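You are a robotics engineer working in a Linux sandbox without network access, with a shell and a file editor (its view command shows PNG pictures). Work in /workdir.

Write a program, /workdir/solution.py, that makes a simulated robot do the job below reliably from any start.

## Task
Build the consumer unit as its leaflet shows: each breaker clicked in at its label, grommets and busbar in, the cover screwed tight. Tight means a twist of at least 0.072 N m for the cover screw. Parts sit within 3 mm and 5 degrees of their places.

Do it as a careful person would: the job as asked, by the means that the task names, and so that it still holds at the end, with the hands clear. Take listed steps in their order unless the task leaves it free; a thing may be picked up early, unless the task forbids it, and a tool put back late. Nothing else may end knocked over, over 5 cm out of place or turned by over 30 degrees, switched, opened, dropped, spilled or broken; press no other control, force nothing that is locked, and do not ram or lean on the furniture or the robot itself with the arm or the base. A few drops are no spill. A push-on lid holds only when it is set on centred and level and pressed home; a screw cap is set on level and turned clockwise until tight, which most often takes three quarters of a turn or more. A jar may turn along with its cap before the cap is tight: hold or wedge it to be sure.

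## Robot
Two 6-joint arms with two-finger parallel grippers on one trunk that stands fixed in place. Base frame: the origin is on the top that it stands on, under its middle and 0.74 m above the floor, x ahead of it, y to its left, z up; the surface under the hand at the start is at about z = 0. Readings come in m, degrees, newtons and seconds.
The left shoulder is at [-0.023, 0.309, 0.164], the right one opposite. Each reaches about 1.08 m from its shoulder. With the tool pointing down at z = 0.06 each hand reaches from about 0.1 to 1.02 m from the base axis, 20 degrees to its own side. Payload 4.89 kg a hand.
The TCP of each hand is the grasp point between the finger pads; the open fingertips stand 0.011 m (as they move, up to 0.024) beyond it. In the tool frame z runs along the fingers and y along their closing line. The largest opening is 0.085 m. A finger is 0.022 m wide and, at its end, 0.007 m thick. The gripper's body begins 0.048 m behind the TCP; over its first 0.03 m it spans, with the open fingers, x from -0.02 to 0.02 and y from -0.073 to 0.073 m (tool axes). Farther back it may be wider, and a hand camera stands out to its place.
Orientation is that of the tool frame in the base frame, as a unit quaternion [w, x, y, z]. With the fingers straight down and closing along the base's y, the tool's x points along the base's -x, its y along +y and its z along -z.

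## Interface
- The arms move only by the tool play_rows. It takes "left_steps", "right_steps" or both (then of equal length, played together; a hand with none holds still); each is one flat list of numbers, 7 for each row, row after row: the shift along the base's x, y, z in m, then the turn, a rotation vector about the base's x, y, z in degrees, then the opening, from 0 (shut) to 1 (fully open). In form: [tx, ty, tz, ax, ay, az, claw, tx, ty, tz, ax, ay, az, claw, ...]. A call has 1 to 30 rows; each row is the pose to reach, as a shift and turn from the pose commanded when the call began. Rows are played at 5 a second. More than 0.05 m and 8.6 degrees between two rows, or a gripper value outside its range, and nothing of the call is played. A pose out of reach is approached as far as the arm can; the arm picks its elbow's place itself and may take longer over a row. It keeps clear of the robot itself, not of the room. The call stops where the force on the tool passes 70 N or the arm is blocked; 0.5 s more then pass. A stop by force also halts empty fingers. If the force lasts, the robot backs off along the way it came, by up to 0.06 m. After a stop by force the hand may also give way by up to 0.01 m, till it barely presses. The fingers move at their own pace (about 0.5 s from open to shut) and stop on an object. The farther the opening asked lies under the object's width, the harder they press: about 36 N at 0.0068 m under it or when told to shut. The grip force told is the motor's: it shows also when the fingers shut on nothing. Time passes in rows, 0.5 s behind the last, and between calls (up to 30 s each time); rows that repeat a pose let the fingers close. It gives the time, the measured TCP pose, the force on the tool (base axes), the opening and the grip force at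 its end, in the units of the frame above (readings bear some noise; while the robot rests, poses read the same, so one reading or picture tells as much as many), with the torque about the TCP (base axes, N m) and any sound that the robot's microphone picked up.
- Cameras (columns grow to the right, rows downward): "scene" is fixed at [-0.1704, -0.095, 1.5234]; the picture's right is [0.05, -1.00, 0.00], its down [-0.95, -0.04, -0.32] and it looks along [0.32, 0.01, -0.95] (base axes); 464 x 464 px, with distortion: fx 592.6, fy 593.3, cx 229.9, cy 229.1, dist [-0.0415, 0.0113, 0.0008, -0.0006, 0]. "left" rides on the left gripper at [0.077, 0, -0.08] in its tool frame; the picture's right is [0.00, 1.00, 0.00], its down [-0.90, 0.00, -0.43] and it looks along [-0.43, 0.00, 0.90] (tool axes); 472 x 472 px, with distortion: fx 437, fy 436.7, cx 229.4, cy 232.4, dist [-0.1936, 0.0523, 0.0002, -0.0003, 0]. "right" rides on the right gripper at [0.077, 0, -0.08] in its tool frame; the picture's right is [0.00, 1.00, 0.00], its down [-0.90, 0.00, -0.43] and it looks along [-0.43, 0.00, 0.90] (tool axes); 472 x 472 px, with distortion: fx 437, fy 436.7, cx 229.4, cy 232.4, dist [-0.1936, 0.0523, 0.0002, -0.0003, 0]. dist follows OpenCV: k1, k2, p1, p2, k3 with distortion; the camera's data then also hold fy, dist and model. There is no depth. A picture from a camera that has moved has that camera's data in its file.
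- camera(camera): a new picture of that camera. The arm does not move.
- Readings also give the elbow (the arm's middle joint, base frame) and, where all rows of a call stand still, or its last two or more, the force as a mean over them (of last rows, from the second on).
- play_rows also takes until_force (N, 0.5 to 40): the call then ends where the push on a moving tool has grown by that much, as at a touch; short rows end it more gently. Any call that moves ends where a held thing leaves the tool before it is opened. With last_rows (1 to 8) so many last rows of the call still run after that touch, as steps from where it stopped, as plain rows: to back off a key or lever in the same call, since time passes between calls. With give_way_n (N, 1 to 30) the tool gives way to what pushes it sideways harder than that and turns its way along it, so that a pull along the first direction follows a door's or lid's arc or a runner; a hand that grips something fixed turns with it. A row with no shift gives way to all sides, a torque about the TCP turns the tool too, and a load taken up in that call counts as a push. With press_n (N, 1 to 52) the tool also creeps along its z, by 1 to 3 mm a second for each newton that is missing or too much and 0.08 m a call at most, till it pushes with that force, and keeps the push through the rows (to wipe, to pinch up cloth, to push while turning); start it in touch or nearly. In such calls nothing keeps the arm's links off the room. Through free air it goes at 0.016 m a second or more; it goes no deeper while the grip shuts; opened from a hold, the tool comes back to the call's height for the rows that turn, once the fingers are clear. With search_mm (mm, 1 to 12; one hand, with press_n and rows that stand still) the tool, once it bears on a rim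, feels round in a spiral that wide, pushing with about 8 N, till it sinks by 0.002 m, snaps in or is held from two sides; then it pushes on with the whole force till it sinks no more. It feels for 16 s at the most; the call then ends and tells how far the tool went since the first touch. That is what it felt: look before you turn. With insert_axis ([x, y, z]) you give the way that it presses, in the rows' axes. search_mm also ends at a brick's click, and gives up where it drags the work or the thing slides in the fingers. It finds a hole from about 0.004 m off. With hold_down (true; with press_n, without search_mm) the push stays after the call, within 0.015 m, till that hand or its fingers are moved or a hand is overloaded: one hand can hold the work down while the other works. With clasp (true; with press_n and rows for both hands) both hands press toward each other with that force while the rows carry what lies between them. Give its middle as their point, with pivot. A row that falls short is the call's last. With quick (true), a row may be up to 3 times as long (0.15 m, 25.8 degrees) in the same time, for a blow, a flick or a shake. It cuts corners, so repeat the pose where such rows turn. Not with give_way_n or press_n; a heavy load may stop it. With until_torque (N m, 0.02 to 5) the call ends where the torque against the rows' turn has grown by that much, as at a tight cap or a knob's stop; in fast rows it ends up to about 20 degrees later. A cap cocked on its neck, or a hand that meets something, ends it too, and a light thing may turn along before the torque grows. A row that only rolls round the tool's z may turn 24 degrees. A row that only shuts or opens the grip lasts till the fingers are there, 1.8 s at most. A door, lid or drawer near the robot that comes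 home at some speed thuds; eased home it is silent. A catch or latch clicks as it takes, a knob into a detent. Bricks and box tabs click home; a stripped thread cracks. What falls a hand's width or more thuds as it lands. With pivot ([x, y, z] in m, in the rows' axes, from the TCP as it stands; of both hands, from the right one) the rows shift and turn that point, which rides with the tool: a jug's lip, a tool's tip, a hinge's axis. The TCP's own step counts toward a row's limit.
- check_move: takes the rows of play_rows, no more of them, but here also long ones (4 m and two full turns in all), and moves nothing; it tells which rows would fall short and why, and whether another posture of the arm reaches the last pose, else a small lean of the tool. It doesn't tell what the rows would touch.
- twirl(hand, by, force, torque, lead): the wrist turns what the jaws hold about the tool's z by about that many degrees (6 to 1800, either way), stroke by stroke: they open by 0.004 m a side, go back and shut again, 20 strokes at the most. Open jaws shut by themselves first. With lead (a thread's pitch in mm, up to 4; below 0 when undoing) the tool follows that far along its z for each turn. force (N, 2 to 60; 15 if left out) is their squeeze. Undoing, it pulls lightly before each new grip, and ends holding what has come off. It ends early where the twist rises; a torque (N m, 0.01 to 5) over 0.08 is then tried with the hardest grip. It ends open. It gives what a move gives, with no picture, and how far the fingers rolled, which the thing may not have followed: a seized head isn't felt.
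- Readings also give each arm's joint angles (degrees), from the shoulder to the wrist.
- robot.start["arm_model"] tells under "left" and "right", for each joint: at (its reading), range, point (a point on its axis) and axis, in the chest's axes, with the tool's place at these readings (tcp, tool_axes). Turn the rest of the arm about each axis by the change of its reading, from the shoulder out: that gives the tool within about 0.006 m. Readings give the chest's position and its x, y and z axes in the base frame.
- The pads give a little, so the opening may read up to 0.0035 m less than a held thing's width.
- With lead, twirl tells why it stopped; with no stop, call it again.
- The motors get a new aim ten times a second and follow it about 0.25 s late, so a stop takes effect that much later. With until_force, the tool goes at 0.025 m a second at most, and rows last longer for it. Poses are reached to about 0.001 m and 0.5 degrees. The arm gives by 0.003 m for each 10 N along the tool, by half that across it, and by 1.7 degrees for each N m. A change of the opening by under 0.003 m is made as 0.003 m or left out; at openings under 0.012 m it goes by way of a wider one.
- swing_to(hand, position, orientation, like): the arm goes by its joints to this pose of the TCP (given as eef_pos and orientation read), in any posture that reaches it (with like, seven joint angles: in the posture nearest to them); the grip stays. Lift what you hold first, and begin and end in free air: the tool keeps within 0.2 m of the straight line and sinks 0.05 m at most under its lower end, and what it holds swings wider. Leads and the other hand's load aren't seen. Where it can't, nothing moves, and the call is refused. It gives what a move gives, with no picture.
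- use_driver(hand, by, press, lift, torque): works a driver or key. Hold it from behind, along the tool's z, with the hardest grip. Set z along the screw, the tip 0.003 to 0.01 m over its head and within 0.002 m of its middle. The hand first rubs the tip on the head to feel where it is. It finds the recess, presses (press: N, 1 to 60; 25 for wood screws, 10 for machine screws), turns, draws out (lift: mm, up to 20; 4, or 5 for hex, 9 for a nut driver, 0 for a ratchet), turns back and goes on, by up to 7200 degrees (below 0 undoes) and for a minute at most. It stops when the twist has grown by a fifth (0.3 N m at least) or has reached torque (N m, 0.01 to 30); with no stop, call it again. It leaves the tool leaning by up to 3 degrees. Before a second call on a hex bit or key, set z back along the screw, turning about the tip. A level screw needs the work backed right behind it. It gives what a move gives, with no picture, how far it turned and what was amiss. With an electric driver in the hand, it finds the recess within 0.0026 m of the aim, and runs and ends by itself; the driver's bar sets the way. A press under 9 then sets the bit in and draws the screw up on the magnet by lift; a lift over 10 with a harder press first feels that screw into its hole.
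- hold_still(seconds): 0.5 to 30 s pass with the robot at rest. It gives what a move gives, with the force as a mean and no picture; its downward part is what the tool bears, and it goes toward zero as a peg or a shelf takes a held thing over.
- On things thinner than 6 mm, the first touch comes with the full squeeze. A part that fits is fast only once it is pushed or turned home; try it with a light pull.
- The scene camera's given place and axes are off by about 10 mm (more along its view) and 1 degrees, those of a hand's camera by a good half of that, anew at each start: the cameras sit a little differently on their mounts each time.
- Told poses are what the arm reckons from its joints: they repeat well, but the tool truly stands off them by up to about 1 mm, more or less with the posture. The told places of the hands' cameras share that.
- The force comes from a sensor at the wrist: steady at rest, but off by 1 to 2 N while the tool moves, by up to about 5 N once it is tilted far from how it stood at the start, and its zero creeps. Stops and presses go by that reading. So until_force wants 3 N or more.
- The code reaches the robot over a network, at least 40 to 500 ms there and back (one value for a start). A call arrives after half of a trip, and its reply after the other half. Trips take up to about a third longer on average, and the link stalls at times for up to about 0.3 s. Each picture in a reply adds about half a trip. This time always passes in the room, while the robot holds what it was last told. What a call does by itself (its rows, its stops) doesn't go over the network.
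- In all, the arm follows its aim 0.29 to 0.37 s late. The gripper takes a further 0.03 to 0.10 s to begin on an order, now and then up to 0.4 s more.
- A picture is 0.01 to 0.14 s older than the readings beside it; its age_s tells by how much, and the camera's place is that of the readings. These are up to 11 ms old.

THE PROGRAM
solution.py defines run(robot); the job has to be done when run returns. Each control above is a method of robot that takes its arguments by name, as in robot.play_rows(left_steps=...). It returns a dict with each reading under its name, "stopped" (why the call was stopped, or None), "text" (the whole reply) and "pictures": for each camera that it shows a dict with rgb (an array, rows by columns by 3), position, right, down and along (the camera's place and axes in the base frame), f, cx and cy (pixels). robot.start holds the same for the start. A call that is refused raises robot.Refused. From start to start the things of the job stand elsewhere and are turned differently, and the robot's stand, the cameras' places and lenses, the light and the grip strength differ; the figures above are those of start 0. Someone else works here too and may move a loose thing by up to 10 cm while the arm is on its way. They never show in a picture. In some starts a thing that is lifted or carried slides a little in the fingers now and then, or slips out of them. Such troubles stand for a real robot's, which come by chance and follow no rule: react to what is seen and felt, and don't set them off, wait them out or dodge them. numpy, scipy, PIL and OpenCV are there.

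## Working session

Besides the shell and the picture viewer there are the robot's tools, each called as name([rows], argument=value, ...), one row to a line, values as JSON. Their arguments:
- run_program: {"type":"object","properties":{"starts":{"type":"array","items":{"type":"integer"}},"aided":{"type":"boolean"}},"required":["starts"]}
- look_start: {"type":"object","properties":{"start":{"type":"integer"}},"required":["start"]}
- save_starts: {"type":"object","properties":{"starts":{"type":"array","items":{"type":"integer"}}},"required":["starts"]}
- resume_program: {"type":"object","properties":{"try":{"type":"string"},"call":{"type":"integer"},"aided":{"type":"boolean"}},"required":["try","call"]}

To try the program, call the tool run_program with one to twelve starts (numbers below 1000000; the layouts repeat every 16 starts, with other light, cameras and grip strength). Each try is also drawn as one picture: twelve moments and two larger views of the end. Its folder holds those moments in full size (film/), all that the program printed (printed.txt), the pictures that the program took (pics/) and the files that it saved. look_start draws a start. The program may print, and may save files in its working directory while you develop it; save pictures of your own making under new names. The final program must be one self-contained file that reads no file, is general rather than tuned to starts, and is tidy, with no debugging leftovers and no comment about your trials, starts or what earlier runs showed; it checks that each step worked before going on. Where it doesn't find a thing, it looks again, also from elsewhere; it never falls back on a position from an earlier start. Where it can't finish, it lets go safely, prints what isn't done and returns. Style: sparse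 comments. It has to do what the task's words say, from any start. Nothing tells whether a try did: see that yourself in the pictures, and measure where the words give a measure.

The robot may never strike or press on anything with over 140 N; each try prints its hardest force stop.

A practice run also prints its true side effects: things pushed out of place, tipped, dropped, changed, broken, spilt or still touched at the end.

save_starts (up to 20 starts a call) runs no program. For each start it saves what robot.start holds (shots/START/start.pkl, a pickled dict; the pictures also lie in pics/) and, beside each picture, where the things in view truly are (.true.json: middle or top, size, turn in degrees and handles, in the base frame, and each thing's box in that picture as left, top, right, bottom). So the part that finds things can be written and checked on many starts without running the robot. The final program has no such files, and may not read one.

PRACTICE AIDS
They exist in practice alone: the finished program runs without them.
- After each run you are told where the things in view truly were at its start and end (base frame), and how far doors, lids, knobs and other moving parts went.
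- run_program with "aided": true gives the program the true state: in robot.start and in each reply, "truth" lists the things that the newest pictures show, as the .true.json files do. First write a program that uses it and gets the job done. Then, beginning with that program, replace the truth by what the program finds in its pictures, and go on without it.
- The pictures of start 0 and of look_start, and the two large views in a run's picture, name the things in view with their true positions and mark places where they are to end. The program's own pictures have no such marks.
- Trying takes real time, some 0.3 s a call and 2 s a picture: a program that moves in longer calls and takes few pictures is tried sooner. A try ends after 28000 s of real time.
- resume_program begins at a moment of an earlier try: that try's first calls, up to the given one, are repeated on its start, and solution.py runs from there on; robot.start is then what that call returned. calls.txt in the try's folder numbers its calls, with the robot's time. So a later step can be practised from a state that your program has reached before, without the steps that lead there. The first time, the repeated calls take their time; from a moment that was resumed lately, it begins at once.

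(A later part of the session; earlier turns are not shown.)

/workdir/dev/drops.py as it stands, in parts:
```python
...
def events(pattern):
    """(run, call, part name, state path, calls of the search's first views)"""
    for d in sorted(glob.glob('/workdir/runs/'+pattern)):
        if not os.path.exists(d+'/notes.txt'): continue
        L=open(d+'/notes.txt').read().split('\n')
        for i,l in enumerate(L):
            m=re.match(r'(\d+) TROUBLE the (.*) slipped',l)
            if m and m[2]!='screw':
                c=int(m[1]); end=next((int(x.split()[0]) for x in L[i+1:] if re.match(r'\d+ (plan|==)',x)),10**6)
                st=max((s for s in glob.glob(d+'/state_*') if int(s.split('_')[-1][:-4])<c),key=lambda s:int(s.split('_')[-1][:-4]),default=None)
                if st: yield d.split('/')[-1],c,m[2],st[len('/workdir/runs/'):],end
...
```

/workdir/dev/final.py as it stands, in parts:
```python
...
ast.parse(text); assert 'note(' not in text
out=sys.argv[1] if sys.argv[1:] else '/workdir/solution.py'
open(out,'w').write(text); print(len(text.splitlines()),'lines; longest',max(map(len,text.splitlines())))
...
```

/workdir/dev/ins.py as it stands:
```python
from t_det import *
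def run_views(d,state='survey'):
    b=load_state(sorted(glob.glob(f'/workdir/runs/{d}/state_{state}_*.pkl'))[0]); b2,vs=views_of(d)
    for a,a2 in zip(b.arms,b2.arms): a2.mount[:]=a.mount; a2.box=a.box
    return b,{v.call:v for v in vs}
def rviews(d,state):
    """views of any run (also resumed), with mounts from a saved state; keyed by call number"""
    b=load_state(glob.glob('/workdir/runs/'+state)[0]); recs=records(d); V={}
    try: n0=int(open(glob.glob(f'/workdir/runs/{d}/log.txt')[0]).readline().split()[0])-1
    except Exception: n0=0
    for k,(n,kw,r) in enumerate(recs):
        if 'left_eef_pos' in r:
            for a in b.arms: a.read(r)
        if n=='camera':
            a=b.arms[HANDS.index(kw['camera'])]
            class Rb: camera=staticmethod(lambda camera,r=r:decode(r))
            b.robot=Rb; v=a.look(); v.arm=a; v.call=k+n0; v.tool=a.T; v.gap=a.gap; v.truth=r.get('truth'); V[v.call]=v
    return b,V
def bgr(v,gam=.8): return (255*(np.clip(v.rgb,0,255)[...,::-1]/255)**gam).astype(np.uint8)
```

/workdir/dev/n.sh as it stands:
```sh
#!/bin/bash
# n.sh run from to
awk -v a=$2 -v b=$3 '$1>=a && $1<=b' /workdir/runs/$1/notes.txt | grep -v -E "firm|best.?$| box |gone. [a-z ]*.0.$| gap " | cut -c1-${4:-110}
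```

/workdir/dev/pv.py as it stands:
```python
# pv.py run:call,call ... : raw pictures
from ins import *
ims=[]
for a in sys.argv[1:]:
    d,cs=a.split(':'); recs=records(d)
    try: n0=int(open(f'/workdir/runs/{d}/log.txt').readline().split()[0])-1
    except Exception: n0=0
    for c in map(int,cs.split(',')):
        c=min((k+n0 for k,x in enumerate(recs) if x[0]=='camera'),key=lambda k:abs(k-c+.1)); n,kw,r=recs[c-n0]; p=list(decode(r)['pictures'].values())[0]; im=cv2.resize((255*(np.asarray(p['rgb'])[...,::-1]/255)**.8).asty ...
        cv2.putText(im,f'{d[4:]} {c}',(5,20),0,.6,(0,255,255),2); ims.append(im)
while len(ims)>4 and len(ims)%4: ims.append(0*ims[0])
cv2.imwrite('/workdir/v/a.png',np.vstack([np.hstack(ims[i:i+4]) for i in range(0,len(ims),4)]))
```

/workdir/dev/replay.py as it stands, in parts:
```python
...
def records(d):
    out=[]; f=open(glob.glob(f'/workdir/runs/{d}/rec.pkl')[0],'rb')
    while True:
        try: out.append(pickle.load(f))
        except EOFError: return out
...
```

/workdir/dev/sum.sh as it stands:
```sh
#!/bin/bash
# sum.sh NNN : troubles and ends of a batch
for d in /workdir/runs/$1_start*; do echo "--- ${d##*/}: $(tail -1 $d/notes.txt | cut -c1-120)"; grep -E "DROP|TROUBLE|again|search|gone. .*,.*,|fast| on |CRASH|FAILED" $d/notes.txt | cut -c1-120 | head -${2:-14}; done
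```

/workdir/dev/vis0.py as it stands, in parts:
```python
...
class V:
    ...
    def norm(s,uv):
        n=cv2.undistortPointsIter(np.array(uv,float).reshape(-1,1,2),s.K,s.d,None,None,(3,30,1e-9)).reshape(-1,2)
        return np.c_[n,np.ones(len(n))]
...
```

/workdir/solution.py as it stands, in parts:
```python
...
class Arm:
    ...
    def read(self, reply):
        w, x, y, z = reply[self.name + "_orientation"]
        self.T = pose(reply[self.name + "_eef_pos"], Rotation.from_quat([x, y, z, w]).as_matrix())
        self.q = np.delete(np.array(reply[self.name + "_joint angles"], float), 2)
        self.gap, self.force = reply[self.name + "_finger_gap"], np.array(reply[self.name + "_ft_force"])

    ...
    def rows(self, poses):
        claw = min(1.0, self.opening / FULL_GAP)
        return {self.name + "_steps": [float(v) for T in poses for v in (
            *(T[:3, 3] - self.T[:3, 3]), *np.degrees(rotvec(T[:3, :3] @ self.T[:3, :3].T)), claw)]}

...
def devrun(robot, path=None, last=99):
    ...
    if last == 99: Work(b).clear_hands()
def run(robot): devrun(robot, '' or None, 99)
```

run_program(starts=[118,119,120,121,122,123,126,127], aided=true)

```text
start 118: the program ran to its end; ended at 1601 s after 502 calls; force stops 0; side effects: none; picture: runs/049_start118/film.png
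truly, at the start (base frame, m): comb busbar middle [0.12, -0.012, 0.014], turned 89.0 degrees; cable grommet middle [0.142, 0.229, 0.015], turned 0.0 degrees; cable grommet middle [0.327, 0.149, 0.015], turned 155.0 degrees; cable grommet middle [0.174, 0.061, 0.015], turned -52.0 degrees; consumer unit cover middle [0.36, 0.301, 0.013], turned 86.0 degrees; main switch middle [0.508, -0.409, 0.018], turned -46.0 degrees; earth leakage breaker middle [0.117, -0.177, 0.018], turned 95.0 degrees; oven breaker middle [0.377, -0.308, 0.041], turned -97.0 degrees; hob breaker middle [0.366, -0.209, 0.041], turned -107.0 degrees; socket breaker middle [0.379, -0.36, 0.041], turned -96.0 degrees; fan breaker middle [0.175, -0.275, 0.041], turned -84.0 degrees; lighting breaker middle [0.259, -0.211, 0.041], turned -85.0 degrees; blanking piece middle [0.255, -0.369, 0.036], turned -103.0 degrees; electric cross screwdriver middle [0.531, -0.278, 0.159], turned -89.0 degrees; consumer unit leaflet middle [0.613, 0.033, 0.133], turned -93.0 degrees; electric cross screwdriver shaft middle [0.532, -0.278, 0.055], turned to 0.0 degrees (shut 0.0, open 360.0)
truly, at the end (base frame, m): consumer unit cover middle [0.355, -0.015, 0.09], turned -90.0 degrees; main switch middle [0.355, 0.057, 0.058], turned -90.0 degrees; earth leakage breaker middle [0.355, 0.021, 0.058], turned -90.0 degrees; oven breaker middle [0.355, -0.006, 0.058], turned -90.0 degrees; hob breaker middle [0.355, -0.024, 0.058], turned -90.0 degrees; socket breaker middle [0.355, -0.042, 0.058], turned -90.0 degrees; fan breaker middle [0.355, -0.06, 0.058], turned -90.0 degrees; lighting breaker middle [0.355, -0.078, 0.058], turned -90.0 degrees; blanking piece middle [0.355, -0.096, 0.053], turned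 90.0 degrees; cover screw middle [0.355, -0.119, 0.081], turned 161.0 degrees
truly, parts that move: electric cross screwdriver shaft turns from 0 (shut) to 360 (open) degrees: 0 at the start, 0 to 0 on the way, 0 at the end; way bar (green end pushed in: it drives in; red: o slides from -5 (shut) to 5 (open) mm: 5 at the start, 5 to 5 on the way, 5 at the end

start 119: the program ran to its end; ended at 1380 s after 519 calls; force stops 0; side effects: none; picture: runs/049_start119/film.png
truly, at the start (base frame, m): comb busbar middle [0.136, 0.058, 0.014], turned 91.0 degrees; cable grommet middle [0.105, 0.226, 0.015], turned -38.0 degrees; cable grommet middle [0.097, 0.134, 0.015], turned -11.0 degrees; cable grommet middle [0.174, 0.071, 0.015], turned 156.0 degrees; consumer unit cover middle [0.37, 0.322, 0.013], turned 15.0 degrees; main switch middle [0.443, -0.439, 0.018], turned 93.0 degrees; earth leakage breaker middle [0.192, -0.18, 0.018], turned -128.0 degrees; oven breaker middle [0.281, -0.316, 0.041], turned -68.0 degrees; hob breaker middle [0.351, -0.183, 0.041], turned -98.0 degrees; socket breaker middle [0.337, -0.416, 0.041], turned -97.0 degrees; fan breaker middle [0.176, -0.282, 0.041], turned -100.0 degrees; lighting breaker middle [0.348, -0.244, 0.041], turned -94.0 degrees; blanking piece middle [0.306, -0.369, 0.036], turned -91.0 degrees; consumer unit leaflet middle [0.614, 0.015, 0.133], turned -90.0 degrees; electric cross screwdriver middle [0.482, -0.281, 0.159], turned -107.0 degrees; way bar (green end pushed in: it drives in; red: o middle [0.478, -0.28, 0.108], slid to 0.005 (shut -0.005, open 0.005)
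truly, at the end (base frame, m): cable grommet middle [0.429, -0.075, 0.067], turned -90.0 degrees; cable grommet middle [0.429, 0.045, 0.067], turned -90.0 degrees; cable grommet middle [0.429, -0.015, 0.067], turned 90.0 degrees; consumer unit cover middle [0.355, -0.015, 0.09], turned -90.0 degrees; main switch middle [0.355, 0.057, 0.058], turned -90.0 degrees; earth leakage breaker middle [0.355, 0.021, 0.058], turned -90.0 degrees; oven breaker middle [0.355, -0.006, 0.058], turned -90.0 degrees; hob breaker middle [0.355, -0.024, 0.058], turned -90.0 degrees; socket breaker middle [0.355, -0.042, 0.058], turned -90.0 degrees; fan breaker middle [0.355, -0.06, 0.058], turned -90.0 degrees; lighting breaker middle [0.355, -0.078, 0.058], turned -90.0 degrees; blanking piece middle [0.355, -0.096, 0.053], turned -90.0 degrees; cover screw middle [0.355, 0.089, 0.081], turned -37.0 degrees
truly, parts that move: way bar (green end pushed in: it drives in; red: o slides from -5 (shut) to 5 (open) mm: 5 at the start, 5 to 5 on the way, 5 at the end; electric cross screwdriver shaft turns from 0 (shut) to 360 (open) degrees: 0 at the start, 0 to 0 on the way, 0 at the end

start 120: the program ran to its end; ended at 1486 s after 549 calls; force stops 0; side effects: none; picture: runs/049_start120/film.png
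truly, at the start (base frame, m): comb busbar middle [0.142, 0.056, 0.005], turned -109.0 degrees; cable grommet middle [0.139, 0.123, 0.015], turned -154.0 degrees; consumer unit cover middle [0.376, 0.305, 0.013], turned -92.0 degrees; main switch middle [0.214, -0.086, 0.018], turned -108.0 degrees; earth leakage breaker middle [0.208, -0.171, 0.018], turned 128.0 degrees; oven breaker middle [0.203, -0.263, 0.041], turned -91.0 degrees; hob breaker middle [0.411, -0.154, 0.041], turned -85.0 degrees; socket breaker middle [0.294, -0.364, 0.041], turned -66.0 degrees; fan breaker middle [0.233, -0.223, 0.041], turned -98.0 degrees; lighting breaker middle [0.389, -0.23, 0.041], turned -78.0 degrees; blanking piece middle [0.18, -0.316, 0.036], turned -85.0 degrees; cover screw middle [0.132, 0.289, 0.004], turned 148.0 degrees; cover screw middle [0.175, 0.241, 0.004], turned 69.0 degrees; electric cross screwdriver middle [0.515, -0.219, 0.159], turned -91.0 degrees; way bar (green end pushed in: it drives in; red: o middle [0.51, -0.219, 0.108], slid to 0.005 (shut -0.005, open 0.005); consumer unit leaflet middle [0.603, 0.146, 0.133], turned -95.0 degrees
truly, at the end (base frame, m): cable grommet middle [0.429, -0.025, 0.067], turned -90.0 degrees; cable grommet middle [0.429, 0.095, 0.067], turned 90.0 degrees; cable grommet middle [0.429, 0.035, 0.067], turned -90.0 degrees; consumer unit cover middle [0.355, 0.035, 0.09], turned -90.0 degrees; main switch middle [0.355, 0.107, 0.058], turned -90.0 degrees; earth leakage breaker middle [0.355, 0.071, 0.058], turned -90.0 degrees; oven breaker middle [0.355, 0.044, 0.058], turned -90.0 degrees; hob breaker middle [0.355, 0.026, 0.058], turned -90.0 degrees; socket breaker middle [0.355, 0.008, 0.058], turned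 -90.0 degrees; fan breaker middle [0.355, -0.01, 0.058], turned -90.0 degrees; lighting breaker middle [0.355, -0.028, 0.058], turned -90.0 degrees; blanking piece middle [0.355, -0.046, 0.053], turned 90.0 degrees; cover screw middle [0.355, -0.069, 0.081], turned 167.0 degrees; cover screw middle [0.355, 0.139, 0.081], turned 31.0 degrees
truly, parts that move: way bar (green end pushed in: it drives in; red: o slides from -5 (shut) to 5 (open) mm: 5 at the start, 5 to 5 on the way, 5 at the end; electric cross screwdriver shaft turns from 0 (shut) to 360 (open) degrees: 0 at the start, 0 to 0 on the way, 0 at the end

start 121: the program ran to its end; ended at 1447 s after 493 calls; force stops 0; side effects: none; picture: runs/049_start121/film.png
truly, at the start (base frame, m): comb busbar middle [0.182, -0.067, 0.005], turned 8.0 degrees; cable grommet middle [0.073, 0.223, 0.015], turned -156.0 degrees; cable grommet middle [0.128, 0.14, 0.015], turned -91.0 degrees; cable grommet middle [0.175, 0.071, 0.015], turned -124.0 degrees; consumer unit cover middle [0.378, 0.325, 0.013], turned -85.0 degrees; main switch middle [0.295, -0.41, 0.018], turned 44.0 degrees; earth leakage breaker middle [0.158, -0.141, 0.018], turned -133.0 degrees; oven breaker middle [0.144, -0.228, 0.041], turned -75.0 degrees; hob breaker middle [0.299, -0.155, 0.041], turned -84.0 degrees; socket breaker middle [0.348, -0.307, 0.041], turned -100.0 degrees; fan breaker middle [0.267, -0.227, 0.041], turned -111.0 degrees; lighting breaker middle [0.387, -0.253, 0.041], turned -68.0 degrees; electric cross screwdriver middle [0.508, -0.229, 0.159], turned -71.0 degrees; consumer unit leaflet middle [0.602, 0.105, 0.133], turned -88.0 degrees; electric cross screwdriver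 shaft middle [0.508, -0.229, 0.055], turned to 0.0 degrees (shut 0.0, open 360.0); tool block middle [0.509, -0.229, 0.035], turned -71.0 degrees
truly, at the end (base frame, m): cable grommet middle [0.429, -0.025, 0.067], turned -90.0 degrees; cable grommet middle [0.429, 0.035, 0.067], turned -90.0 degrees; cable grommet middle [0.429, 0.095, 0.067], turned 90.0 degrees; consumer unit cover middle [0.355, 0.035, 0.09], turned -90.0 degrees; main switch middle [0.355, 0.107, 0.058], turned -90.0 degrees; earth leakage breaker middle [0.355, 0.071, 0.058], turned -90.0 degrees; oven breaker middle [0.355, 0.044, 0.058], turned -90.0 degrees; hob breaker middle [0.355, 0.026, 0.058], turned -90.0 degrees; socket breaker middle [0.355, 0.008, 0.058], turned -90.0 degrees; fan breaker middle [0.355, -0.01, 0.058], turned -90.0 degrees; lighting breaker middle [0.355, -0.028, 0.058], turned -90.0 degrees; blanking piece middle [0.355, -0.046, 0.053], turned 90.0 degrees; cover screw middle [0.355, -0.069, 0.081], turned -175.0 degrees; cover screw middle [0.355, 0.139, 0.081], turned -53.0 degrees
truly, parts that move: electric cross screwdriver shaft turns from 0 (shut) to 360 (open) degrees: 0 at the start, 0 to 0 on the way, 0 at the end; way bar (green end pushed in: it drives in; red: o slides from -5 (shut) to 5 (open) mm: 5 at the start, 5 to 5 on the way, 5 at the end

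start 122: the program ran to its end; ended at 1528 s after 500 calls; force stops 0; side effects: none; picture: runs/049_start122/film.png
truly, at the start (base frame, m): comb busbar middle [0.16, -0.05, 0.014], turned 83.0 degrees; cable grommet middle [0.12, 0.23, 0.015], turned 90.0 degrees; cable grommet middle [0.11, 0.147, 0.015], turned 113.0 degrees; cable grommet middle [0.247, 0.092, 0.015], turned -47.0 degrees; consumer unit cover middle [0.341, 0.286, 0.013], turned -90.0 degrees; main switch middle [0.09, -0.161, 0.018], turned -116.0 degrees; earth leakage breaker middle [0.252, -0.164, 0.041], turned -163.0 degrees; oven breaker middle [0.189, -0.317, 0.041], turned -96.0 degrees; hob breaker middle [0.387, -0.206, 0.041], turned -110.0 degrees; socket breaker middle [0.396, -0.415, 0.041], turned -59.0 degrees; fan breaker middle [0.342, -0.299, 0.041], turned -92.0 degrees; lighting breaker middle [0.266, -0.253, 0.041], turned -101.0 degrees; blanking piece middle [0.266, -0.397, 0.036], turned -78.0 degrees; electric cross screwdriver middle [0.482, -0.29, 0.159], turned -84.0 degrees; consumer unit leaflet middle [0.561, 0.027, 0.133], turned -89.0 degrees; way bar (green end pushed in: it drives in; red: o middle [0.478, -0.291, 0.108], slid to 0.005 (shut -0.005, open 0.005)
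truly, at the end (base frame, m): consumer unit cover middle [0.355, -0.015, 0.09], turned -90.0 degrees; main switch middle [0.355, 0.057, 0.058], turned -90.0 degrees; earth leakage breaker middle [0.355, 0.021, 0.058], turned -90.0 degrees; oven breaker middle [0.355, -0.006, 0.058], turned -90.0 degrees; hob breaker middle [0.355, -0.024, 0.058], turned -90.0 degrees; socket breaker middle [0.355, -0.042, 0.058], turned -90.0 degrees; fan breaker middle [0.355, -0.06, 0.058], turned -90.0 degrees; lighting breaker middle [0.355, -0.078, 0.058], turned -90.0 degrees; blanking piece middle [0.355, -0.096, 0.053], turned 90.0 degrees; cover screw middle [0.355, -0.119, 0.081], turned 136.0 degrees
truly, parts that move: way bar (green end pushed in: it drives in; red: o slides from -5 (shut) to 5 (open) mm: 5 at the start, 5 to 5 on the way, 5 at the end; electric cross screwdriver shaft turns from 0 (shut) to 360 (open) degrees: 0 at the start, 0 to 0 on the way, 0 at the end

start 123: the program ran to its end; ended at 450 s after 176 calls; force stops 0; side effects: none; picture: runs/049_start123/film.png
truly, at the start (base frame, m): comb busbar middle [0.094, -0.014, 0.014], turned -74.0 degrees; cable grommet middle [0.147, 0.28, 0.015], turned 123.0 degrees; consumer unit cover middle [0.362, 0.267, 0.013], turned -96.0 degrees; main switch middle [0.482, -0.426, 0.018], turned 27.0 degrees; earth leakage breaker middle [0.142, -0.157, 0.018], turned 19.0 degrees; oven breaker middle [0.306, -0.311, 0.041], turned -82.0 degrees; hob breaker middle [0.361, -0.208, 0.041], turned -70.0 degrees; socket breaker middle [0.328, -0.422, 0.041], turned -95.0 degrees; fan breaker middle [0.186, -0.273, 0.041], turned -108.0 degrees; lighting breaker middle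 [0.392, -0.271, 0.041], turned -89.0 degrees; blanking piece middle [0.186, -0.333, 0.036], turned -109.0 degrees; cover screw middle [0.245, 0.405, 0.003], turned 84.0 degrees; cover screw middle [0.237, 0.284, 0.004], turned -153.0 degrees; electric cross screwdriver middle [0.491, -0.283, 0.159], turned -101.0 degrees; way bar (green end pushed in: it drives in; red: o middle [0.487, -0.282, 0.108], slid to 0.005 (shut -0.005, open 0.005); electric cross screwdriver shaft middle [0.492, -0.283, 0.055], turned to 0.0 degrees (shut 0.0, open 360.0)
truly, at the end (base frame, m): comb busbar middle [0.094, -0.014, 0.014], turned -74.0 degrees; cable grommet middle [0.429, 0.046, 0.067], turned 90.0 degrees; cable grommet middle [0.368, 0.327, 0.015], turned -97.0 degrees; cable grommet middle [0.429, -0.074, 0.067], turned -90.0 degrees; consumer unit cover middle [0.362, 0.267, 0.013], turned -96.0 degrees; main switch middle [0.482, -0.426, 0.018], turned 27.0 degrees; earth leakage breaker middle [0.142, -0.157, 0.018], turned 19.0 degrees; oven breaker middle [0.306, -0.311, 0.041], turned -82.0 degrees; hob breaker middle [0.361, -0.208, 0.041], turned -70.0 degrees; socket breaker middle [0.328, -0.422, 0.041], turned -95.0 degrees; fan breaker middle [0.186, -0.273, 0.041], turned -108.0 degrees; lighting breaker middle [0.392, -0.271, 0.041], turned -89.0 degrees; blanking piece middle [0.186, -0.333, 0.036], turned -109.0 degrees; cover screw middle [0.245, 0.405, 0.003], turned 84.0 degrees; cover screw middle [0.237, 0.284, 0.004], turned -153.0 degrees
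truly, parts that move: way bar (green end pushed in: it drives in; red: o slides from -5 (shut) to 5 (open) mm: 5 at the start, 5 to 5 on the way, 5 at the end; electric cross screwdriver shaft turns from 0 (shut) to 360 (open) degrees: 0 at the start, 0 to 0 on the way, 0 at the end
FAILED grommet 3 can't find the grommet

start 126: the program ran to its end; ended at 1283 s after 475 calls; force stops 0; side effects: none; picture: runs/049_start126/film.png
truly, at the start (base frame, m): comb busbar middle [0.125, -0.204, 0.014], turned 132.0 degrees; cable grommet middle [0.118, -0.012, 0.015], turned -158.0 degrees; cable grommet middle [0.176, -0.111, 0.015], turned -113.0 degrees; cable grommet middle [0.06, -0.169, 0.015], turned -105.0 degrees; consumer unit cover middle [0.378, 0.077, 0.013], turned 113.0 degrees; main switch middle [0.414, -0.521, 0.041], turned -89.0 degrees; earth leakage breaker middle [0.216, -0.383, 0.018], turned 176.0 degrees; oven breaker middle [0.203, -0.524, 0.041], turned -82.0 degrees; hob breaker middle [0.438, -0.411, 0.041], turned -84.0 degrees; socket breaker middle [0.388, -0.582, 0.041], turned -112.0 degrees; lighting breaker middle [0.362, -0.46, 0.041], turned -96.0 degrees; blanking piece middle [0.246, -0.582, 0.036], turned -92.0 degrees; consumer unit leaflet middle [0.612, -0.16, 0.133], turned -89.0 degrees; air vent middle [0.387, 0.298, 0.052], turned -90.0 degrees
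truly, at the end (base frame, m): consumer unit cover middle [0.356, -0.215, 0.09], turned -90.0 degrees; main switch middle [0.355, -0.143, 0.058], turned -90.0 degrees; earth leakage breaker middle [0.355, -0.179, 0.058], turned -90.0 degrees; oven breaker middle [0.355, -0.206, 0.058], turned -90.0 degrees; hob breaker middle [0.355, -0.224, 0.058], turned -90.0 degrees; socket breaker middle [0.355, -0.242, 0.058], turned -90.0 degrees; fan breaker middle [0.355, -0.26, 0.058], turned -90.0 degrees; lighting breaker middle [0.355, -0.278, 0.058], turned -90.0 degrees; cover screw middle [0.355, -0.111, 0.081], turned -25.0 degrees
truly, parts that move: way bar (green end pushed in: it drives in; red: o slides from -5 (shut) to 5 (open) mm: 5 at the start, 5 to 5 on the way, 5 at the end; electric cross screwdriver shaft turns from 0 (shut) to 360 (open) degrees: 0 at the start, -4643.9 to 0 on the way, -4643.9 at the end

start 127: the program ran to its end; ended at 920 s after 337 calls; force stops 0; side effects: none; picture: runs/049_start127/film.png
truly, at the start (base frame, m): comb busbar middle [0.187, -0.122, 0.014], turned -179.0 degrees; cable grommet middle [0.077, 0.11, 0.015], turned 39.0 degrees; cable grommet middle [0.131, 0.148, 0.015], turned 77.0 degrees; cable grommet middle [0.111, 0.058, 0.015], turned -94.0 degrees; consumer unit cover middle [0.355, 0.27, 0.013], turned -90.0 degrees; main switch middle [0.359, -0.322, 0.041], turned -94.0 degrees; earth leakage breaker middle [0.031, -0.141, 0.018], turned -66.0 degrees; oven breaker middle [0.143, -0.272, 0.041], turned -69.0 degrees; hob breaker middle [0.495, -0.175, 0.041], turned -89.0 degrees; socket breaker middle [0.255, -0.414, 0.041], turned -81.0 degrees; fan breaker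 middle [0.269, -0.196, 0.041], turned -106.0 degrees; lighting breaker middle [0.381, -0.22, 0.041], turned -94.0 degrees; blanking piece middle [0.213, -0.36, 0.036], turned -81.0 degrees; electric cross screwdriver middle [0.517, -0.307, 0.159], turned -112.0 degrees; way bar (green end pushed in: it drives in; red: o middle [0.513, -0.305, 0.108], slid to 0.005 (shut -0.005, open 0.005); consumer unit leaflet middle [0.564, 0.064, 0.133], turned -91.0 degrees
truly, at the end (base frame, m): comb busbar middle [0.321, -0.033, 0.068], turned 90.0 degrees; cable grommet middle [0.429, 0.045, 0.067], turned 90.0 degrees; cable grommet middle [0.429, -0.075, 0.067], turned 90.0 degrees; cable grommet middle [0.429, -0.015, 0.067], turned -90.0 degrees; consumer unit cover middle [0.389, 0.187, 0.054], turned -90.0 degrees; main switch middle [0.355, 0.057, 0.058], turned -90.0 degrees; earth leakage breaker middle [0.355, 0.021, 0.058], turned -90.0 degrees; oven breaker middle [0.355, -0.006, 0.058], turned -90.0 degrees; hob breaker middle [0.355, -0.024, 0.058], turned -90.0 degrees; socket breaker middle [0.355, -0.042, 0.058], turned -90.0 degrees; fan breaker middle [0.355, -0.06, 0.058], turned -90.0 degrees; lighting breaker middle [0.355, -0.078, 0.058], turned -90.0 degrees; blanking piece middle [0.355, -0.096, 0.053], turned 90.0 degrees; cover screw middle [0.069, 0.197, 0.003], turned -79.0 degrees; cover screw middle [0.165, 0.241, 0.003], turned -104.0 degrees
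truly, parts that move: way bar (green end pushed in: it drives in; red: o slides from -5 (shut) to 5 (open) mm: 5 at the start, 5 to 5 on the way, 5 at the end; electric cross screwdriver shaft turns from 0 (shut) to 360 (open) degrees: 0 at the start, 0 to 0 on the way, 0 at the end
FAILED cover no hand can get at the cover
```

```bash
cd /workdir; dev/sum.sh 049 | cut -c1-160; grep SWAP runs/049_*/notes.txt
```

```text
--- 049_start118: 500 == DONE 1593 1075 144 361
354 search [0.96, -1.56, 0.65] [0.7, 0.4, -1.5]
--- 049_start119: 517 == DONE 1373 1083 247 389
313 search [-0.6, 2.3, 5.6] [0.1, 0.4, 0.9]
356 search [0.43, -1.88, 0.13] [-0.1, -0.2, -0.8]
--- 049_start120: 547 == DONE 1479 1026 145 384
85 search [-0.26, 0.54, -0.15] [-0.2, -0.3, 0.1]
287 TROUBLE the busbar has moved
294 search 3 [] [0.14, -0.02, 0.0] [-0.0, 1.0, 0.0]
313 search 3 [] [0.12, -0.01, 0.0] [-0.0, 1.0, -0.0]
333 search 3 [] [0.12, -0.02, 0.0] [0.0, 1.0, -0.0]
433 TROUBLE the screw slipped
445 TROUBLE something is in the way of the screw
455 TROUBLE the screw has moved
--- 049_start121: 491 == DONE 1439 995 140 377
--- 049_start122: 498 == DONE 1520 1047 130 373
66 search [-0.84, -0.02, 1.48] [0.1, 0.6, 0.3]
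216 search [0.63, -0.29, 1.38] [-0.5, 0.1, -0.8]
313 TROUBLE something is in the way of the cover
320 search 3 [] [0.36, 0.34, 0.02] [-0.0, 0.0, 1.0]
--- 049_start123: 174 == FAILED grommet 3 can't find the grommet
85 search [-0.04, -0.35, -0.37] [-0.2, -0.1, 0.1]
99 TROUBLE the grommet slipped
105 search 3 ['grommet'] [0.21, 0.1, 0.02] [0.01, 0.24, 0.97]
112 search 6 ['grommet'] [0.55, -0.15, 0.02] [0.0, -0.0, 1.0]
118 search 9 ['grommet'] [0.55, -0.15, 0.02] [0.0, -0.0, 1.0]
148 search 14 ['grommet'] [0.02, 0.06, 0.0] [0.0, 1.0, 0.0]
174 search 26 ['grommet'] [0.01, 0.07, 0.0] [-0.0, 1.0, -0.0]
174 == FAILED grommet 3 can't find the grommet
--- 049_start126: 473 == DONE 1276 962 125 383
99 search [0.43, -1.02, 0.77] [0.3, 1.0, 0.7]
--- 049_start127: 336 == FAILED cover no hand can get at the cover
208 search [1.1, 0.5, 7.7] [-0.6, -0.6, 1.2]
254 search [0.4, -0.26, 1.63] [4.6, 1.9, 4.0]
324 TROUBLE the cover slipped
330 search 3 ['cover'] [0.38, 0.07, 0.13] [-0.02, -0.01, 1.0]
336 search 6 [] [0.39, 0.18, 0.04] [0.38, 0.0, -0.92]
336 == FAILED cover no hand can get at the cover
```

```bash
cd /workdir/dev; export OMP_NUM_THREADS=1 OPENBLAS_NUM_THREADS=1; python3 pv.py 049_start123:101,103,105,108,116,124 049_start127:326,328,330,332,334,336; sed -n '96,100p' ../runs/049_start123/log.txt | cut -c1-260;  sed -n '320,325p' ../runs/049_start127/log.txt | cut -c1-260; ./n.sh 049_start123 90 175 200 | grep -v search; sed -n '/^def dropped/,$p' ../src/e_heap.py | head -0; cat ../src/e_heap.py
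```

```text
96 225.5 camera right 0 {'camera': 'right'}    taken
97 227.2 play_rows right 3 {} [0.1462, 0.2812, 0.039] [-0.7, 0.1, 0.2] 0.0092 
98 232.7 play_rows right 13 {'until_force': 20} [0.1458, 0.281, 0.1519] [-0.5, 0.1, -0.5] 0.0088 
99 235.4 play_rows right 12 {} [0.3898, 0.0646, 0.1545] [-0.6, 0.7, -0.2] 0.0 heard: thud | stopped in row 9 (right hand): the held thing left the tool; the commanded pose is now the measured one
100 236.8 play_rows right 3 {} [0.3982, 0.0336, 0.2264] [-0.3, 1.0, -0.1] 0.0852 
320 855.4 play_rows left 14 {'until_force': 6} [0.3933, 0.2691, 0.0387] [0.1, -0.1, 1.1] 0.0208 
321 855.4 camera left 0 {'camera': 'left'}    taken
322 857.2 play_rows left 3 {} [0.3933, 0.269, 0.0387] [0.0, -0.1, 1.3] 0.012 
323 862.4 play_rows left 12 {'until_force': 20} [0.3928, 0.2688, 0.1437] [-0.6, 0.0, -1.8] 0.012 
324 864.6 play_rows left 9 {} [0.4155, 0.074, 0.1536] [-0.1, -0.3, 0.7] 0.0 stopped in row 6 (left hand): the held thing left the tool; the commanded pose is now the measured one
325 866.3 play_rows left 4 {} [0.3874, 0.1063, 0.226] [-0.4, -0.4, -0.1] 0.0852 
90 seated 0.73 103.6 [0.28, 0.29, -0.33] 1.42
90 == 3 grommet 3 211 264
90 plan grommet right True 0.38 1.0
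93 locate grommet 0.75 [-0.82, -0.79, -0.07] 0.49 
96 locate grommet 0.68 [-0.03, 0.56, -0.03] 0.13 
96 down [0.11, 0.11, 0.5] 0.17
99 TROUBLE the grommet slipped
105    best (('grommet', 'busbar'), np.float64(0.32), [0.21, 0.102, 0.015])
112    best (('grommet', 'busbar'), np.float64(0.27), [0.549, -0.155, 0.015])
118    best (('grommet', 'busbar'), np.float64(0.27), [0.549, -0.155, 0.015])
148    best (('grommet', 'busbar'), np.float64(0.34), [0.016, 0.065, 0.004])
174    best (('grommet', 'busbar'), np.float64(0.33), [0.013, 0.067, 0.003])
174 == FAILED grommet 3 can't find the grommet


# ---------------------------------------------------------------- seeing a part that lies anyhow

CUBE_TURNS = Rotation.create_group("O").as_matrix()


class Lines:
    """The straight edges in a picture that aren't those of known things, as the rays to their two ends."""

    def __init__(self, view, known):
        grey = np.uint8(255 * np.clip(view.rgb.mean(2) / 255, 0, 1) ** 0.7)
        ends = cv2.createLineSegmentDetector(cv2.LSD_REFINE_STD, 1.0, 0.6, 0.5).detect(grey)[0].reshape(-1, 2, 2)
        ends = ends[np.linalg.norm(ends[:, 0] - ends[:, 1], axis=1) > 11]
        taken = np.ascontiguousarray(~unveiled(view, view.hides + [t for t in known if t.shape is LEAFLET_BULK]), np.uint8)
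        for thing in known:
            edges = Edges(thing.shape, thing.T, view, [t for t in known if t is not thing])
            for point, along in zip(edges.P, edges.along * thing.shape.step / 2) if thing.shape.step < 0.1 else ():
                cv2.polylines(taken, [np.int32(8 * view.project(carry(thing.T, [point - along, point + along])))], False, 1, 3, shift=3)
        u, v = np.clip(np.round(np.linspace(ends[:, 0], ends[:, 1], 9)), 0, view.size - 1).astype(int).T
        self.eye, self.rays = view.T[:3, 3], view.rays(ends[taken[v, u].mean(1) < 0.7].astype(float)).reshape(-1, 2, 3)
        self.normals = unit(np.cross(self.rays[:, 0], self.rays[:, 1]))
        self.ways = self.rays[:, 1] - self.rays[:, 0]

    def overlap(self, spans, k):
        """The share of each span (two points) that runs beside line k."""
        t = ((unit(spans - self.eye) - self.rays[k, :1]) * self.ways[k, None]).sum(-1) / (self.ways[k, None] ** 2).sum(-1)
        return np.ptp(np.clip(t, 0, 1), axis=1) / (np.ptp(t, axis=1) + 1e-9)

    def support(self, spans):
        """How well the picture bears out each span."""
        miss = np.abs((spans - self.eye) @ self.normals.T).max(1)
        i, k = np.nonzero(miss < 0.003)
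        best = np.zeros(len(spans))
        np.maximum.at(best, i, np.exp(-(miss[i, k] / 0.002) ** 2) * np.minimum(1.5 * self.overlap(spans[i], k), 1))
        return best


def loose_edges(views, middle, reach, known):
    """Points along the edges that several pictures agree on and no known thing has, and their directions."""
    lines, solids, found = [Lines(view, known) for view in views], Solids(known), [np.zeros((0, 6))]
    for own in lines:
        others = [other for other in lines if other is not own]
        for rays, normal in zip(own.rays, own.normals):
            spans = []
            for other in others:
                k = np.flatnonzero((np.abs(other.normals @ normal) < 0.975) & (np.abs(other.normals @ rays.T) > 0.02).all(1))
                meets = own.eye + ((other.normals[k] @ (other.eye - own.eye))[:, None] / (other.normals[k] @ rays.T))[..., None] * rays
                spans.append(meets[(np.abs(meets[..., 2] - 0.09) < 0.095).all(1) & (other.overlap(meets, k) > 0.4)])
            spans = np.concatenate(spans)
            support = sum(other.support(spans) for other in others)
            if support.max(initial=0) > 2.1:
                a, b = spans[support.argmax()]
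                points = np.linspace(a, b, 2 + int(np.linalg.norm(b - a) / 0.003))
                free = np.minimum(points[:, 2], solids.gaps(np.c_[points, np.zeros(len(points))])) > 0.003
                free &= np.linalg.norm((points - middle)[:, :2], axis=1) < reach
                found.append(np.c_[points, np.tile(unit(b - a), (len(points), 1))][free])
    return np.hsplit(np.concatenate(found), 2)


def square_frames(along, most=5):
    """Rotations whose axes many of the directions follow; the chief directions are also tried on their own."""
    along, counts = np.unique(along, axis=0, return_counts=True)
    frames, fresh, cos = [], np.ones(len(along)), np.abs(along @ along.T)
    parallel = np.exp((cos - 1) / 0.003) * counts
    for k in range(most if len(along) else 0):
        first = (parallel @ fresh).argmax()
        second = (parallel @ (0.3 + fresh) * (cos[first] < 0.12)).argmax()
        frames += [aiming(along[first], Z + 0.01 * X) @ rz(a) for a in (0, 22, 45, 68) if k < 3]
        if cos[first, second] < 0.12:
            frames.append(aiming(along[first], along[second]))
            fresh *= 1 - 0.9 * (cos[second] > 0.99)
        fresh *= cos[first] < 0.99
    return frames


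def is_borne(shape, T, known):
    """Whether a part at T rests on the table or on something known, and isn't inside it."""
    balls = moved(T, part_balls(shape))
    return abs(min(balls[:, 2].min(), Solids([t for t in known if t.shape is not LEAFLET_BULK]).gaps(balls).min())) < 0.007


def dropped(shape, T, known):
    """Where a part at T comes to rest if it falls straight down."""
    balls, solids = moved(T, part_balls(shape)), Solids(known)
    falls = np.arange(0, balls[:, 2].min(), MM)
    caught = (fall - 0.003 for fall in falls if solids.gaps(balls - [0, 0, fall, 0]).min() < -0.0025)
    return shift(z=-next(caught, balls[:, 2].min())) @ T


def fallen_poses(shape, points, along, known, views):
    """Poses at which many of the points lie on the shape's edges, and that the views bear out best."""
    def shown(T):
        edges = filter(len, (Edges(shape, T, view, known) for view in views))
        return sum(e.search(T, 5).match(T, 4)[1].sum() - 0.35 * e.weight.sum() for e in edges)

    found = []
    for frame, cube in itertools.product(square_frames(along), CUBE_TURNS):
        R = frame @ cube
        votes = np.concatenate([((points @ R)[np.abs(along @ R[:, k]) > 0.985, None]
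                                 - shape.points[np.abs(shape.tangents[:, k]) > 0.999]).reshape(-1, 3) for k in range(3)])
        cells = np.round((votes - votes.min(0)) / 0.003).astype(int)
        size = cells.max(0) + 1
        tally = np.bincount(np.ravel_multi_index(cells.T, size), minlength=size.prod()).reshape(size)
        tally = ndimage.gaussian_filter(tally.astype(np.float32), 0.6, mode="constant", truncate=2)
        for _ in range(3):
            peak = np.array(np.unravel_index(tally.argmax(), size))
            found.append((tally.max(), pose(R @ (votes.min(0) + 0.003 * peak), R)))
            tally[tuple(slice(max(k - 2, 0), k + 3) for k in peak)] = 0
    poses = []
    for _, T in sorted(found, key=lambda f: -f[0]):
        if len(poses) < 120 and is_borne(shape, T, known) and not any(alike(shape, T, other) for other in poses):
            poses.append(T)
    poses = sorted(poses, key=shown)[-12:]
    slid = [T @ pose(mm * MM * axis) for T in poses[-4:] for axis in (X, Y, Z) for mm in (-27, -18, -9, 9, 18, 27)]
    return poses + sorted(slid, key=shown)[-3:]


def alike(shape, A, B):
    """Whether the shape fills the same room in both poses."""
    return np.linalg.norm(carry(A, shape.corners)[:, None] - carry(B, shape.corners), axis=2).min(1).max() < 0.004
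```

View /workdir/v/a.png

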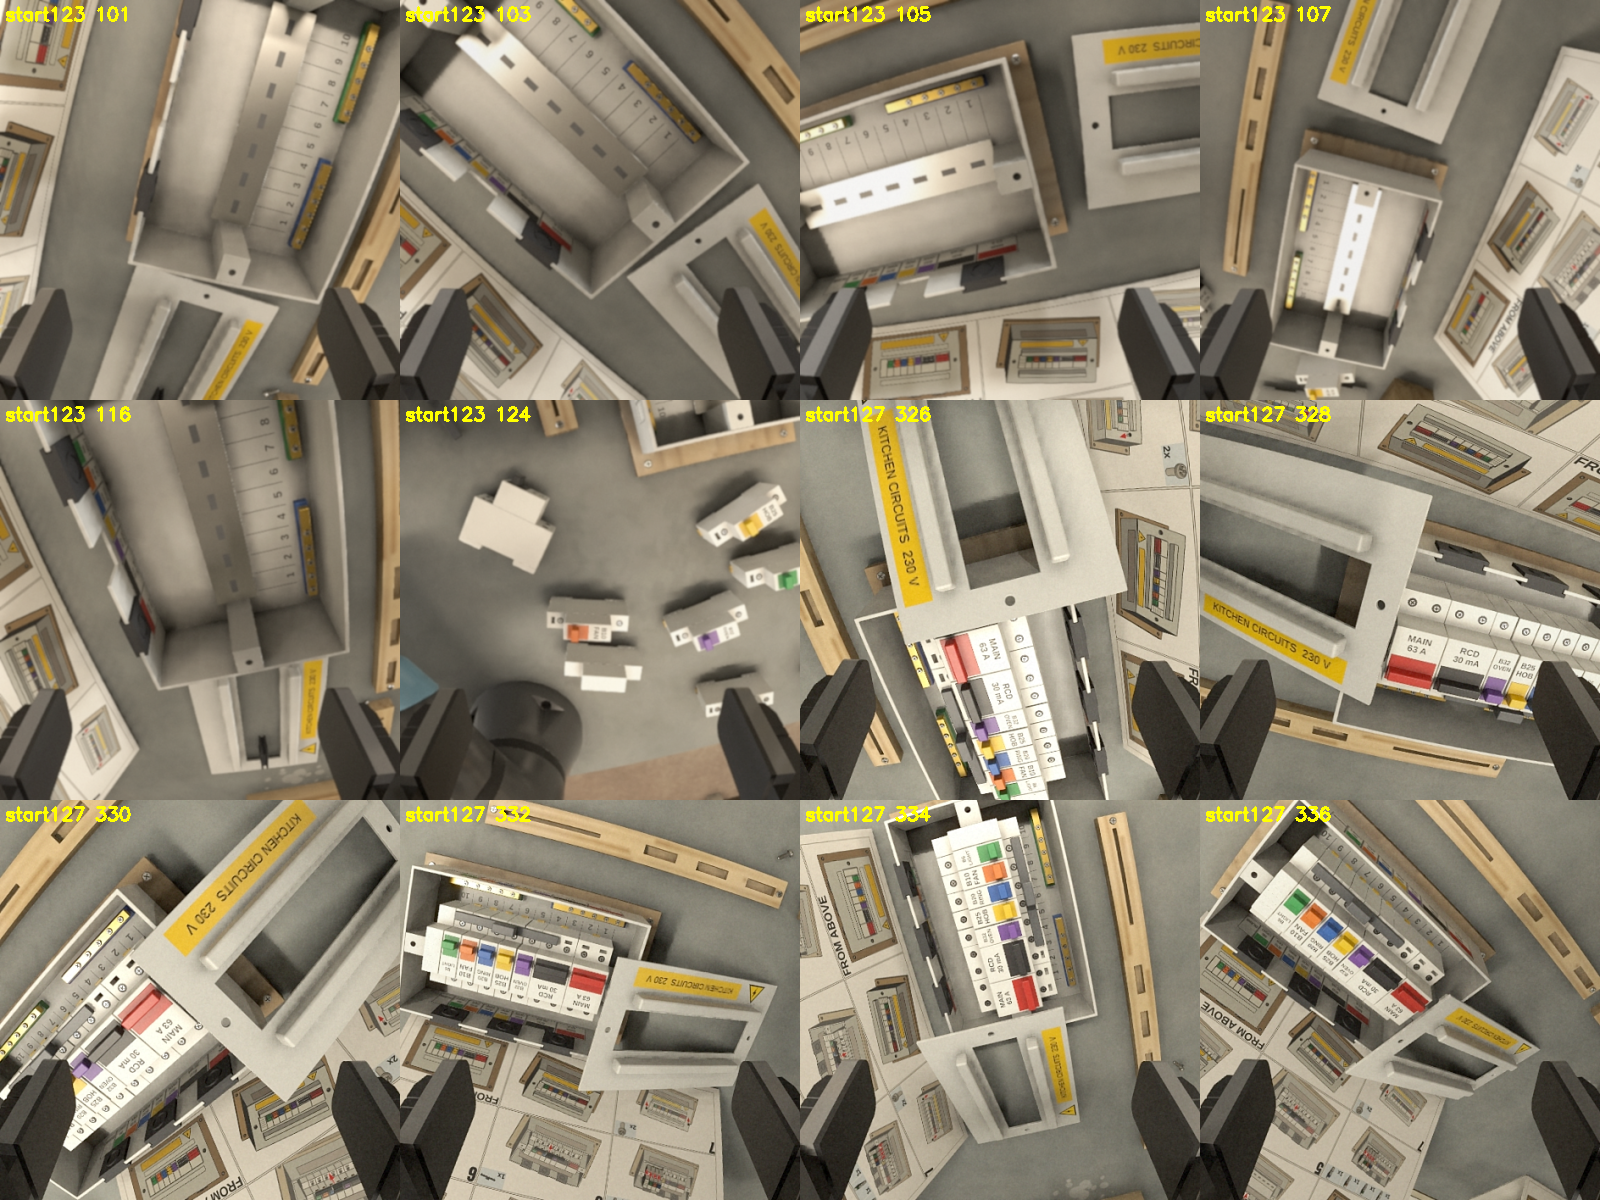

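```bash
cd /workdir/dev; export OMP_NUM_THREADS=1 OPENBLAS_NUM_THREADS=1; cat > t_fly.py <<'EOF'
import re,glob,numpy as np,os,sys,pickle
from ins import *
for d in sorted(glob.glob('/workdir/runs/0[2-9][0-9]_*')):
    try: notes=open(d+'/notes.txt').read(); sol=open(d+'/solution.py').read()
    except Exception: continue
    if not sol.rstrip().endswith("devrun(robot, '' or None, 99)"): continue
    ev=[(int(m[1]),m[2]) for m in re.finditer(r'(\d+) TROUBLE the (.*) slipped',notes)]
    if not ev: continue
    recs=records(os.path.basename(d))
    for c,name in ev:
        n,kw,r=recs[c]
        if n!='play_rows': continue
        h=next(k[:-6] for k in kw if k.endswith('_steps')); rows=np.reshape(kw[h+'_steps'],(-1,7))
        p0=np.array(next(x[2] for x in recs[c-1::-1] if h+'_eef_pos' in x[2])[h+'_eef_pos']); p1=np.array(r[h+'_eef_pos'])
        path=np.r_[[p0],p0+rows[:,:3]]; k1=np.linalg.norm(path-p1,axis=1).argmin()
        before=[t for x in recs[:c] for t in x[2].get('truth') or [] if name in t['name'] and 'centre' in t and 'driver' not in t['name']]
        seen=[t for x in recs[c:c+45] if x[0]=='camera' for t in x[2].get('truth') or [] if name in t['name'] and 'centre' in t and 'driver' not in t['name'] and not any(np.linalg.norm(np.subtract(t['centre'],u['centre']))<.002 for u in before)]
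        if not seen: print(d[-12:],c,name,'?'); continue
        L=np.array(seen[0]['centre']); dd=np.linalg.norm((path[:k1+1]-L)[:,:2],axis=1)
        if np.linalg.norm((p1-p0)[:2])>.03: print(d[-12:],c,name[:7],f'gone {np.linalg.norm((p1-p0)[:2]):.2f} row {k1}/{len(rows)} from stop {np.linalg.norm((L-p1)[:2]):.2f} nearest row {dd.argmin()} at {dd.min():.2f} z {L[2]}')
EOF
timeout 550 python3 t_fly.py
```

```text
s/022_start1 423 screw gone 0.10 row 5/6 from stop 0.01 nearest row 5 at 0.01 z 0.003
s/023_start9 370 blankin gone 0.18 row 14/22 from stop 0.03 nearest row 12 at 0.00 z 0.036
s/023_start9 404 busbar gone 0.05 row 7/8 from stop 0.03 nearest row 6 at 0.03 z 0.005
/029_start41 164 earth l gone 0.21 row 20/22 from stop 0.03 nearest row 20 at 0.03 z 0.04
/029_start42 277 lightin gone 0.12 row 4/7 from stop 0.11 nearest row 2 at 0.08 z 0.009
/030_start30 507 screw gone 0.10 row 13/18 from stop 0.02 nearest row 13 at 0.02 z 0.003
/034_start58 430 screw gone 0.06 row 3/18 from stop 0.09 nearest row 0 at 0.04 z 0.003
/034_start60 383 screw gone 0.10 row 22/23 from stop 0.01 nearest row 22 at 0.01 z 0.003
/034_start64 339 blankin gone 0.16 row 12/23 from stop 0.02 nearest row 11 at 0.01 z 0.036
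/039_start74 96 grommet gone 0.07 row 6/11 from stop 0.04 nearest row 6 at 0.04 z 0.005
/039_start80 169 earth l gone 0.07 row 10/11 from stop 0.09 nearest row 1 at 0.06 z 0.018
/039_start80 421 screw ?
/040_start85 334 busbar gone 0.08 row 12/22 from stop 0.14 nearest row 0 at 0.07 z 0.014
/042_start91 128 grommet gone 0.26 row 14/18 from stop 0.06 nearest row 11 at 0.03 z 0.027
/042_start93 381 cover gone 0.04 row 4/22 from stop 0.03 nearest row 4 at 0.03 z 0.016
044_start112 430 screw gone 0.28 row 12/14 from stop 0.05 nearest row 12 at 0.05 z 0.003
/044_start91 76 grommet gone 0.40 row 11/12 from stop 0.06 nearest row 9 at 0.01 z 0.03
/044_start91 96 grommet gone 0.25 row 13/14 from stop 0.00 nearest row 13 at 0.00 z 0.015
/044_start91 128 grommet gone 0.28 row 7/12 from stop 0.08 nearest row 5 at 0.02 z 0.024
/044_start91 294 oven br gone 0.31 row 9/10 from stop 0.06 nearest row 8 at 0.02 z 0.06
/044_start94 250 socket  gone 0.30 row 8/10 from stop 0.16 nearest row 4 at 0.02 z 0.009
/044_start98 367 screw gone 0.03 row 9/22 from stop 0.05 nearest row 9 at 0.05 z 0.003
045_start103 157 main sw gone 0.08 row 3/28 from stop 0.13 nearest row 0 at 0.09 z 0.018
048_start109 284 blankin gone 0.18 row 17/22 from stop 0.02 nearest row 15 at 0.01 z 0.036
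048_start109 376 screw gone 0.10 row 11/15 from stop 0.08 nearest row 11 at 0.08 z 0.003
048_start113 157 main sw gone 0.26 row 9/10 from stop 0.03 nearest row 8 at 0.01 z 0.062
048_start114 263 blankin gone 0.14 row 12/22 from stop 0.01 nearest row 11 at 0.01 z 0.036
049_start123 99 grommet gone 0.33 row 9/12 from stop 0.26 nearest row 4 at 0.16 z 0.015
049_start127 324 cover gone 0.20 row 5/9 from stop 0.12 nearest row 2 at 0.03 z 0.054
```

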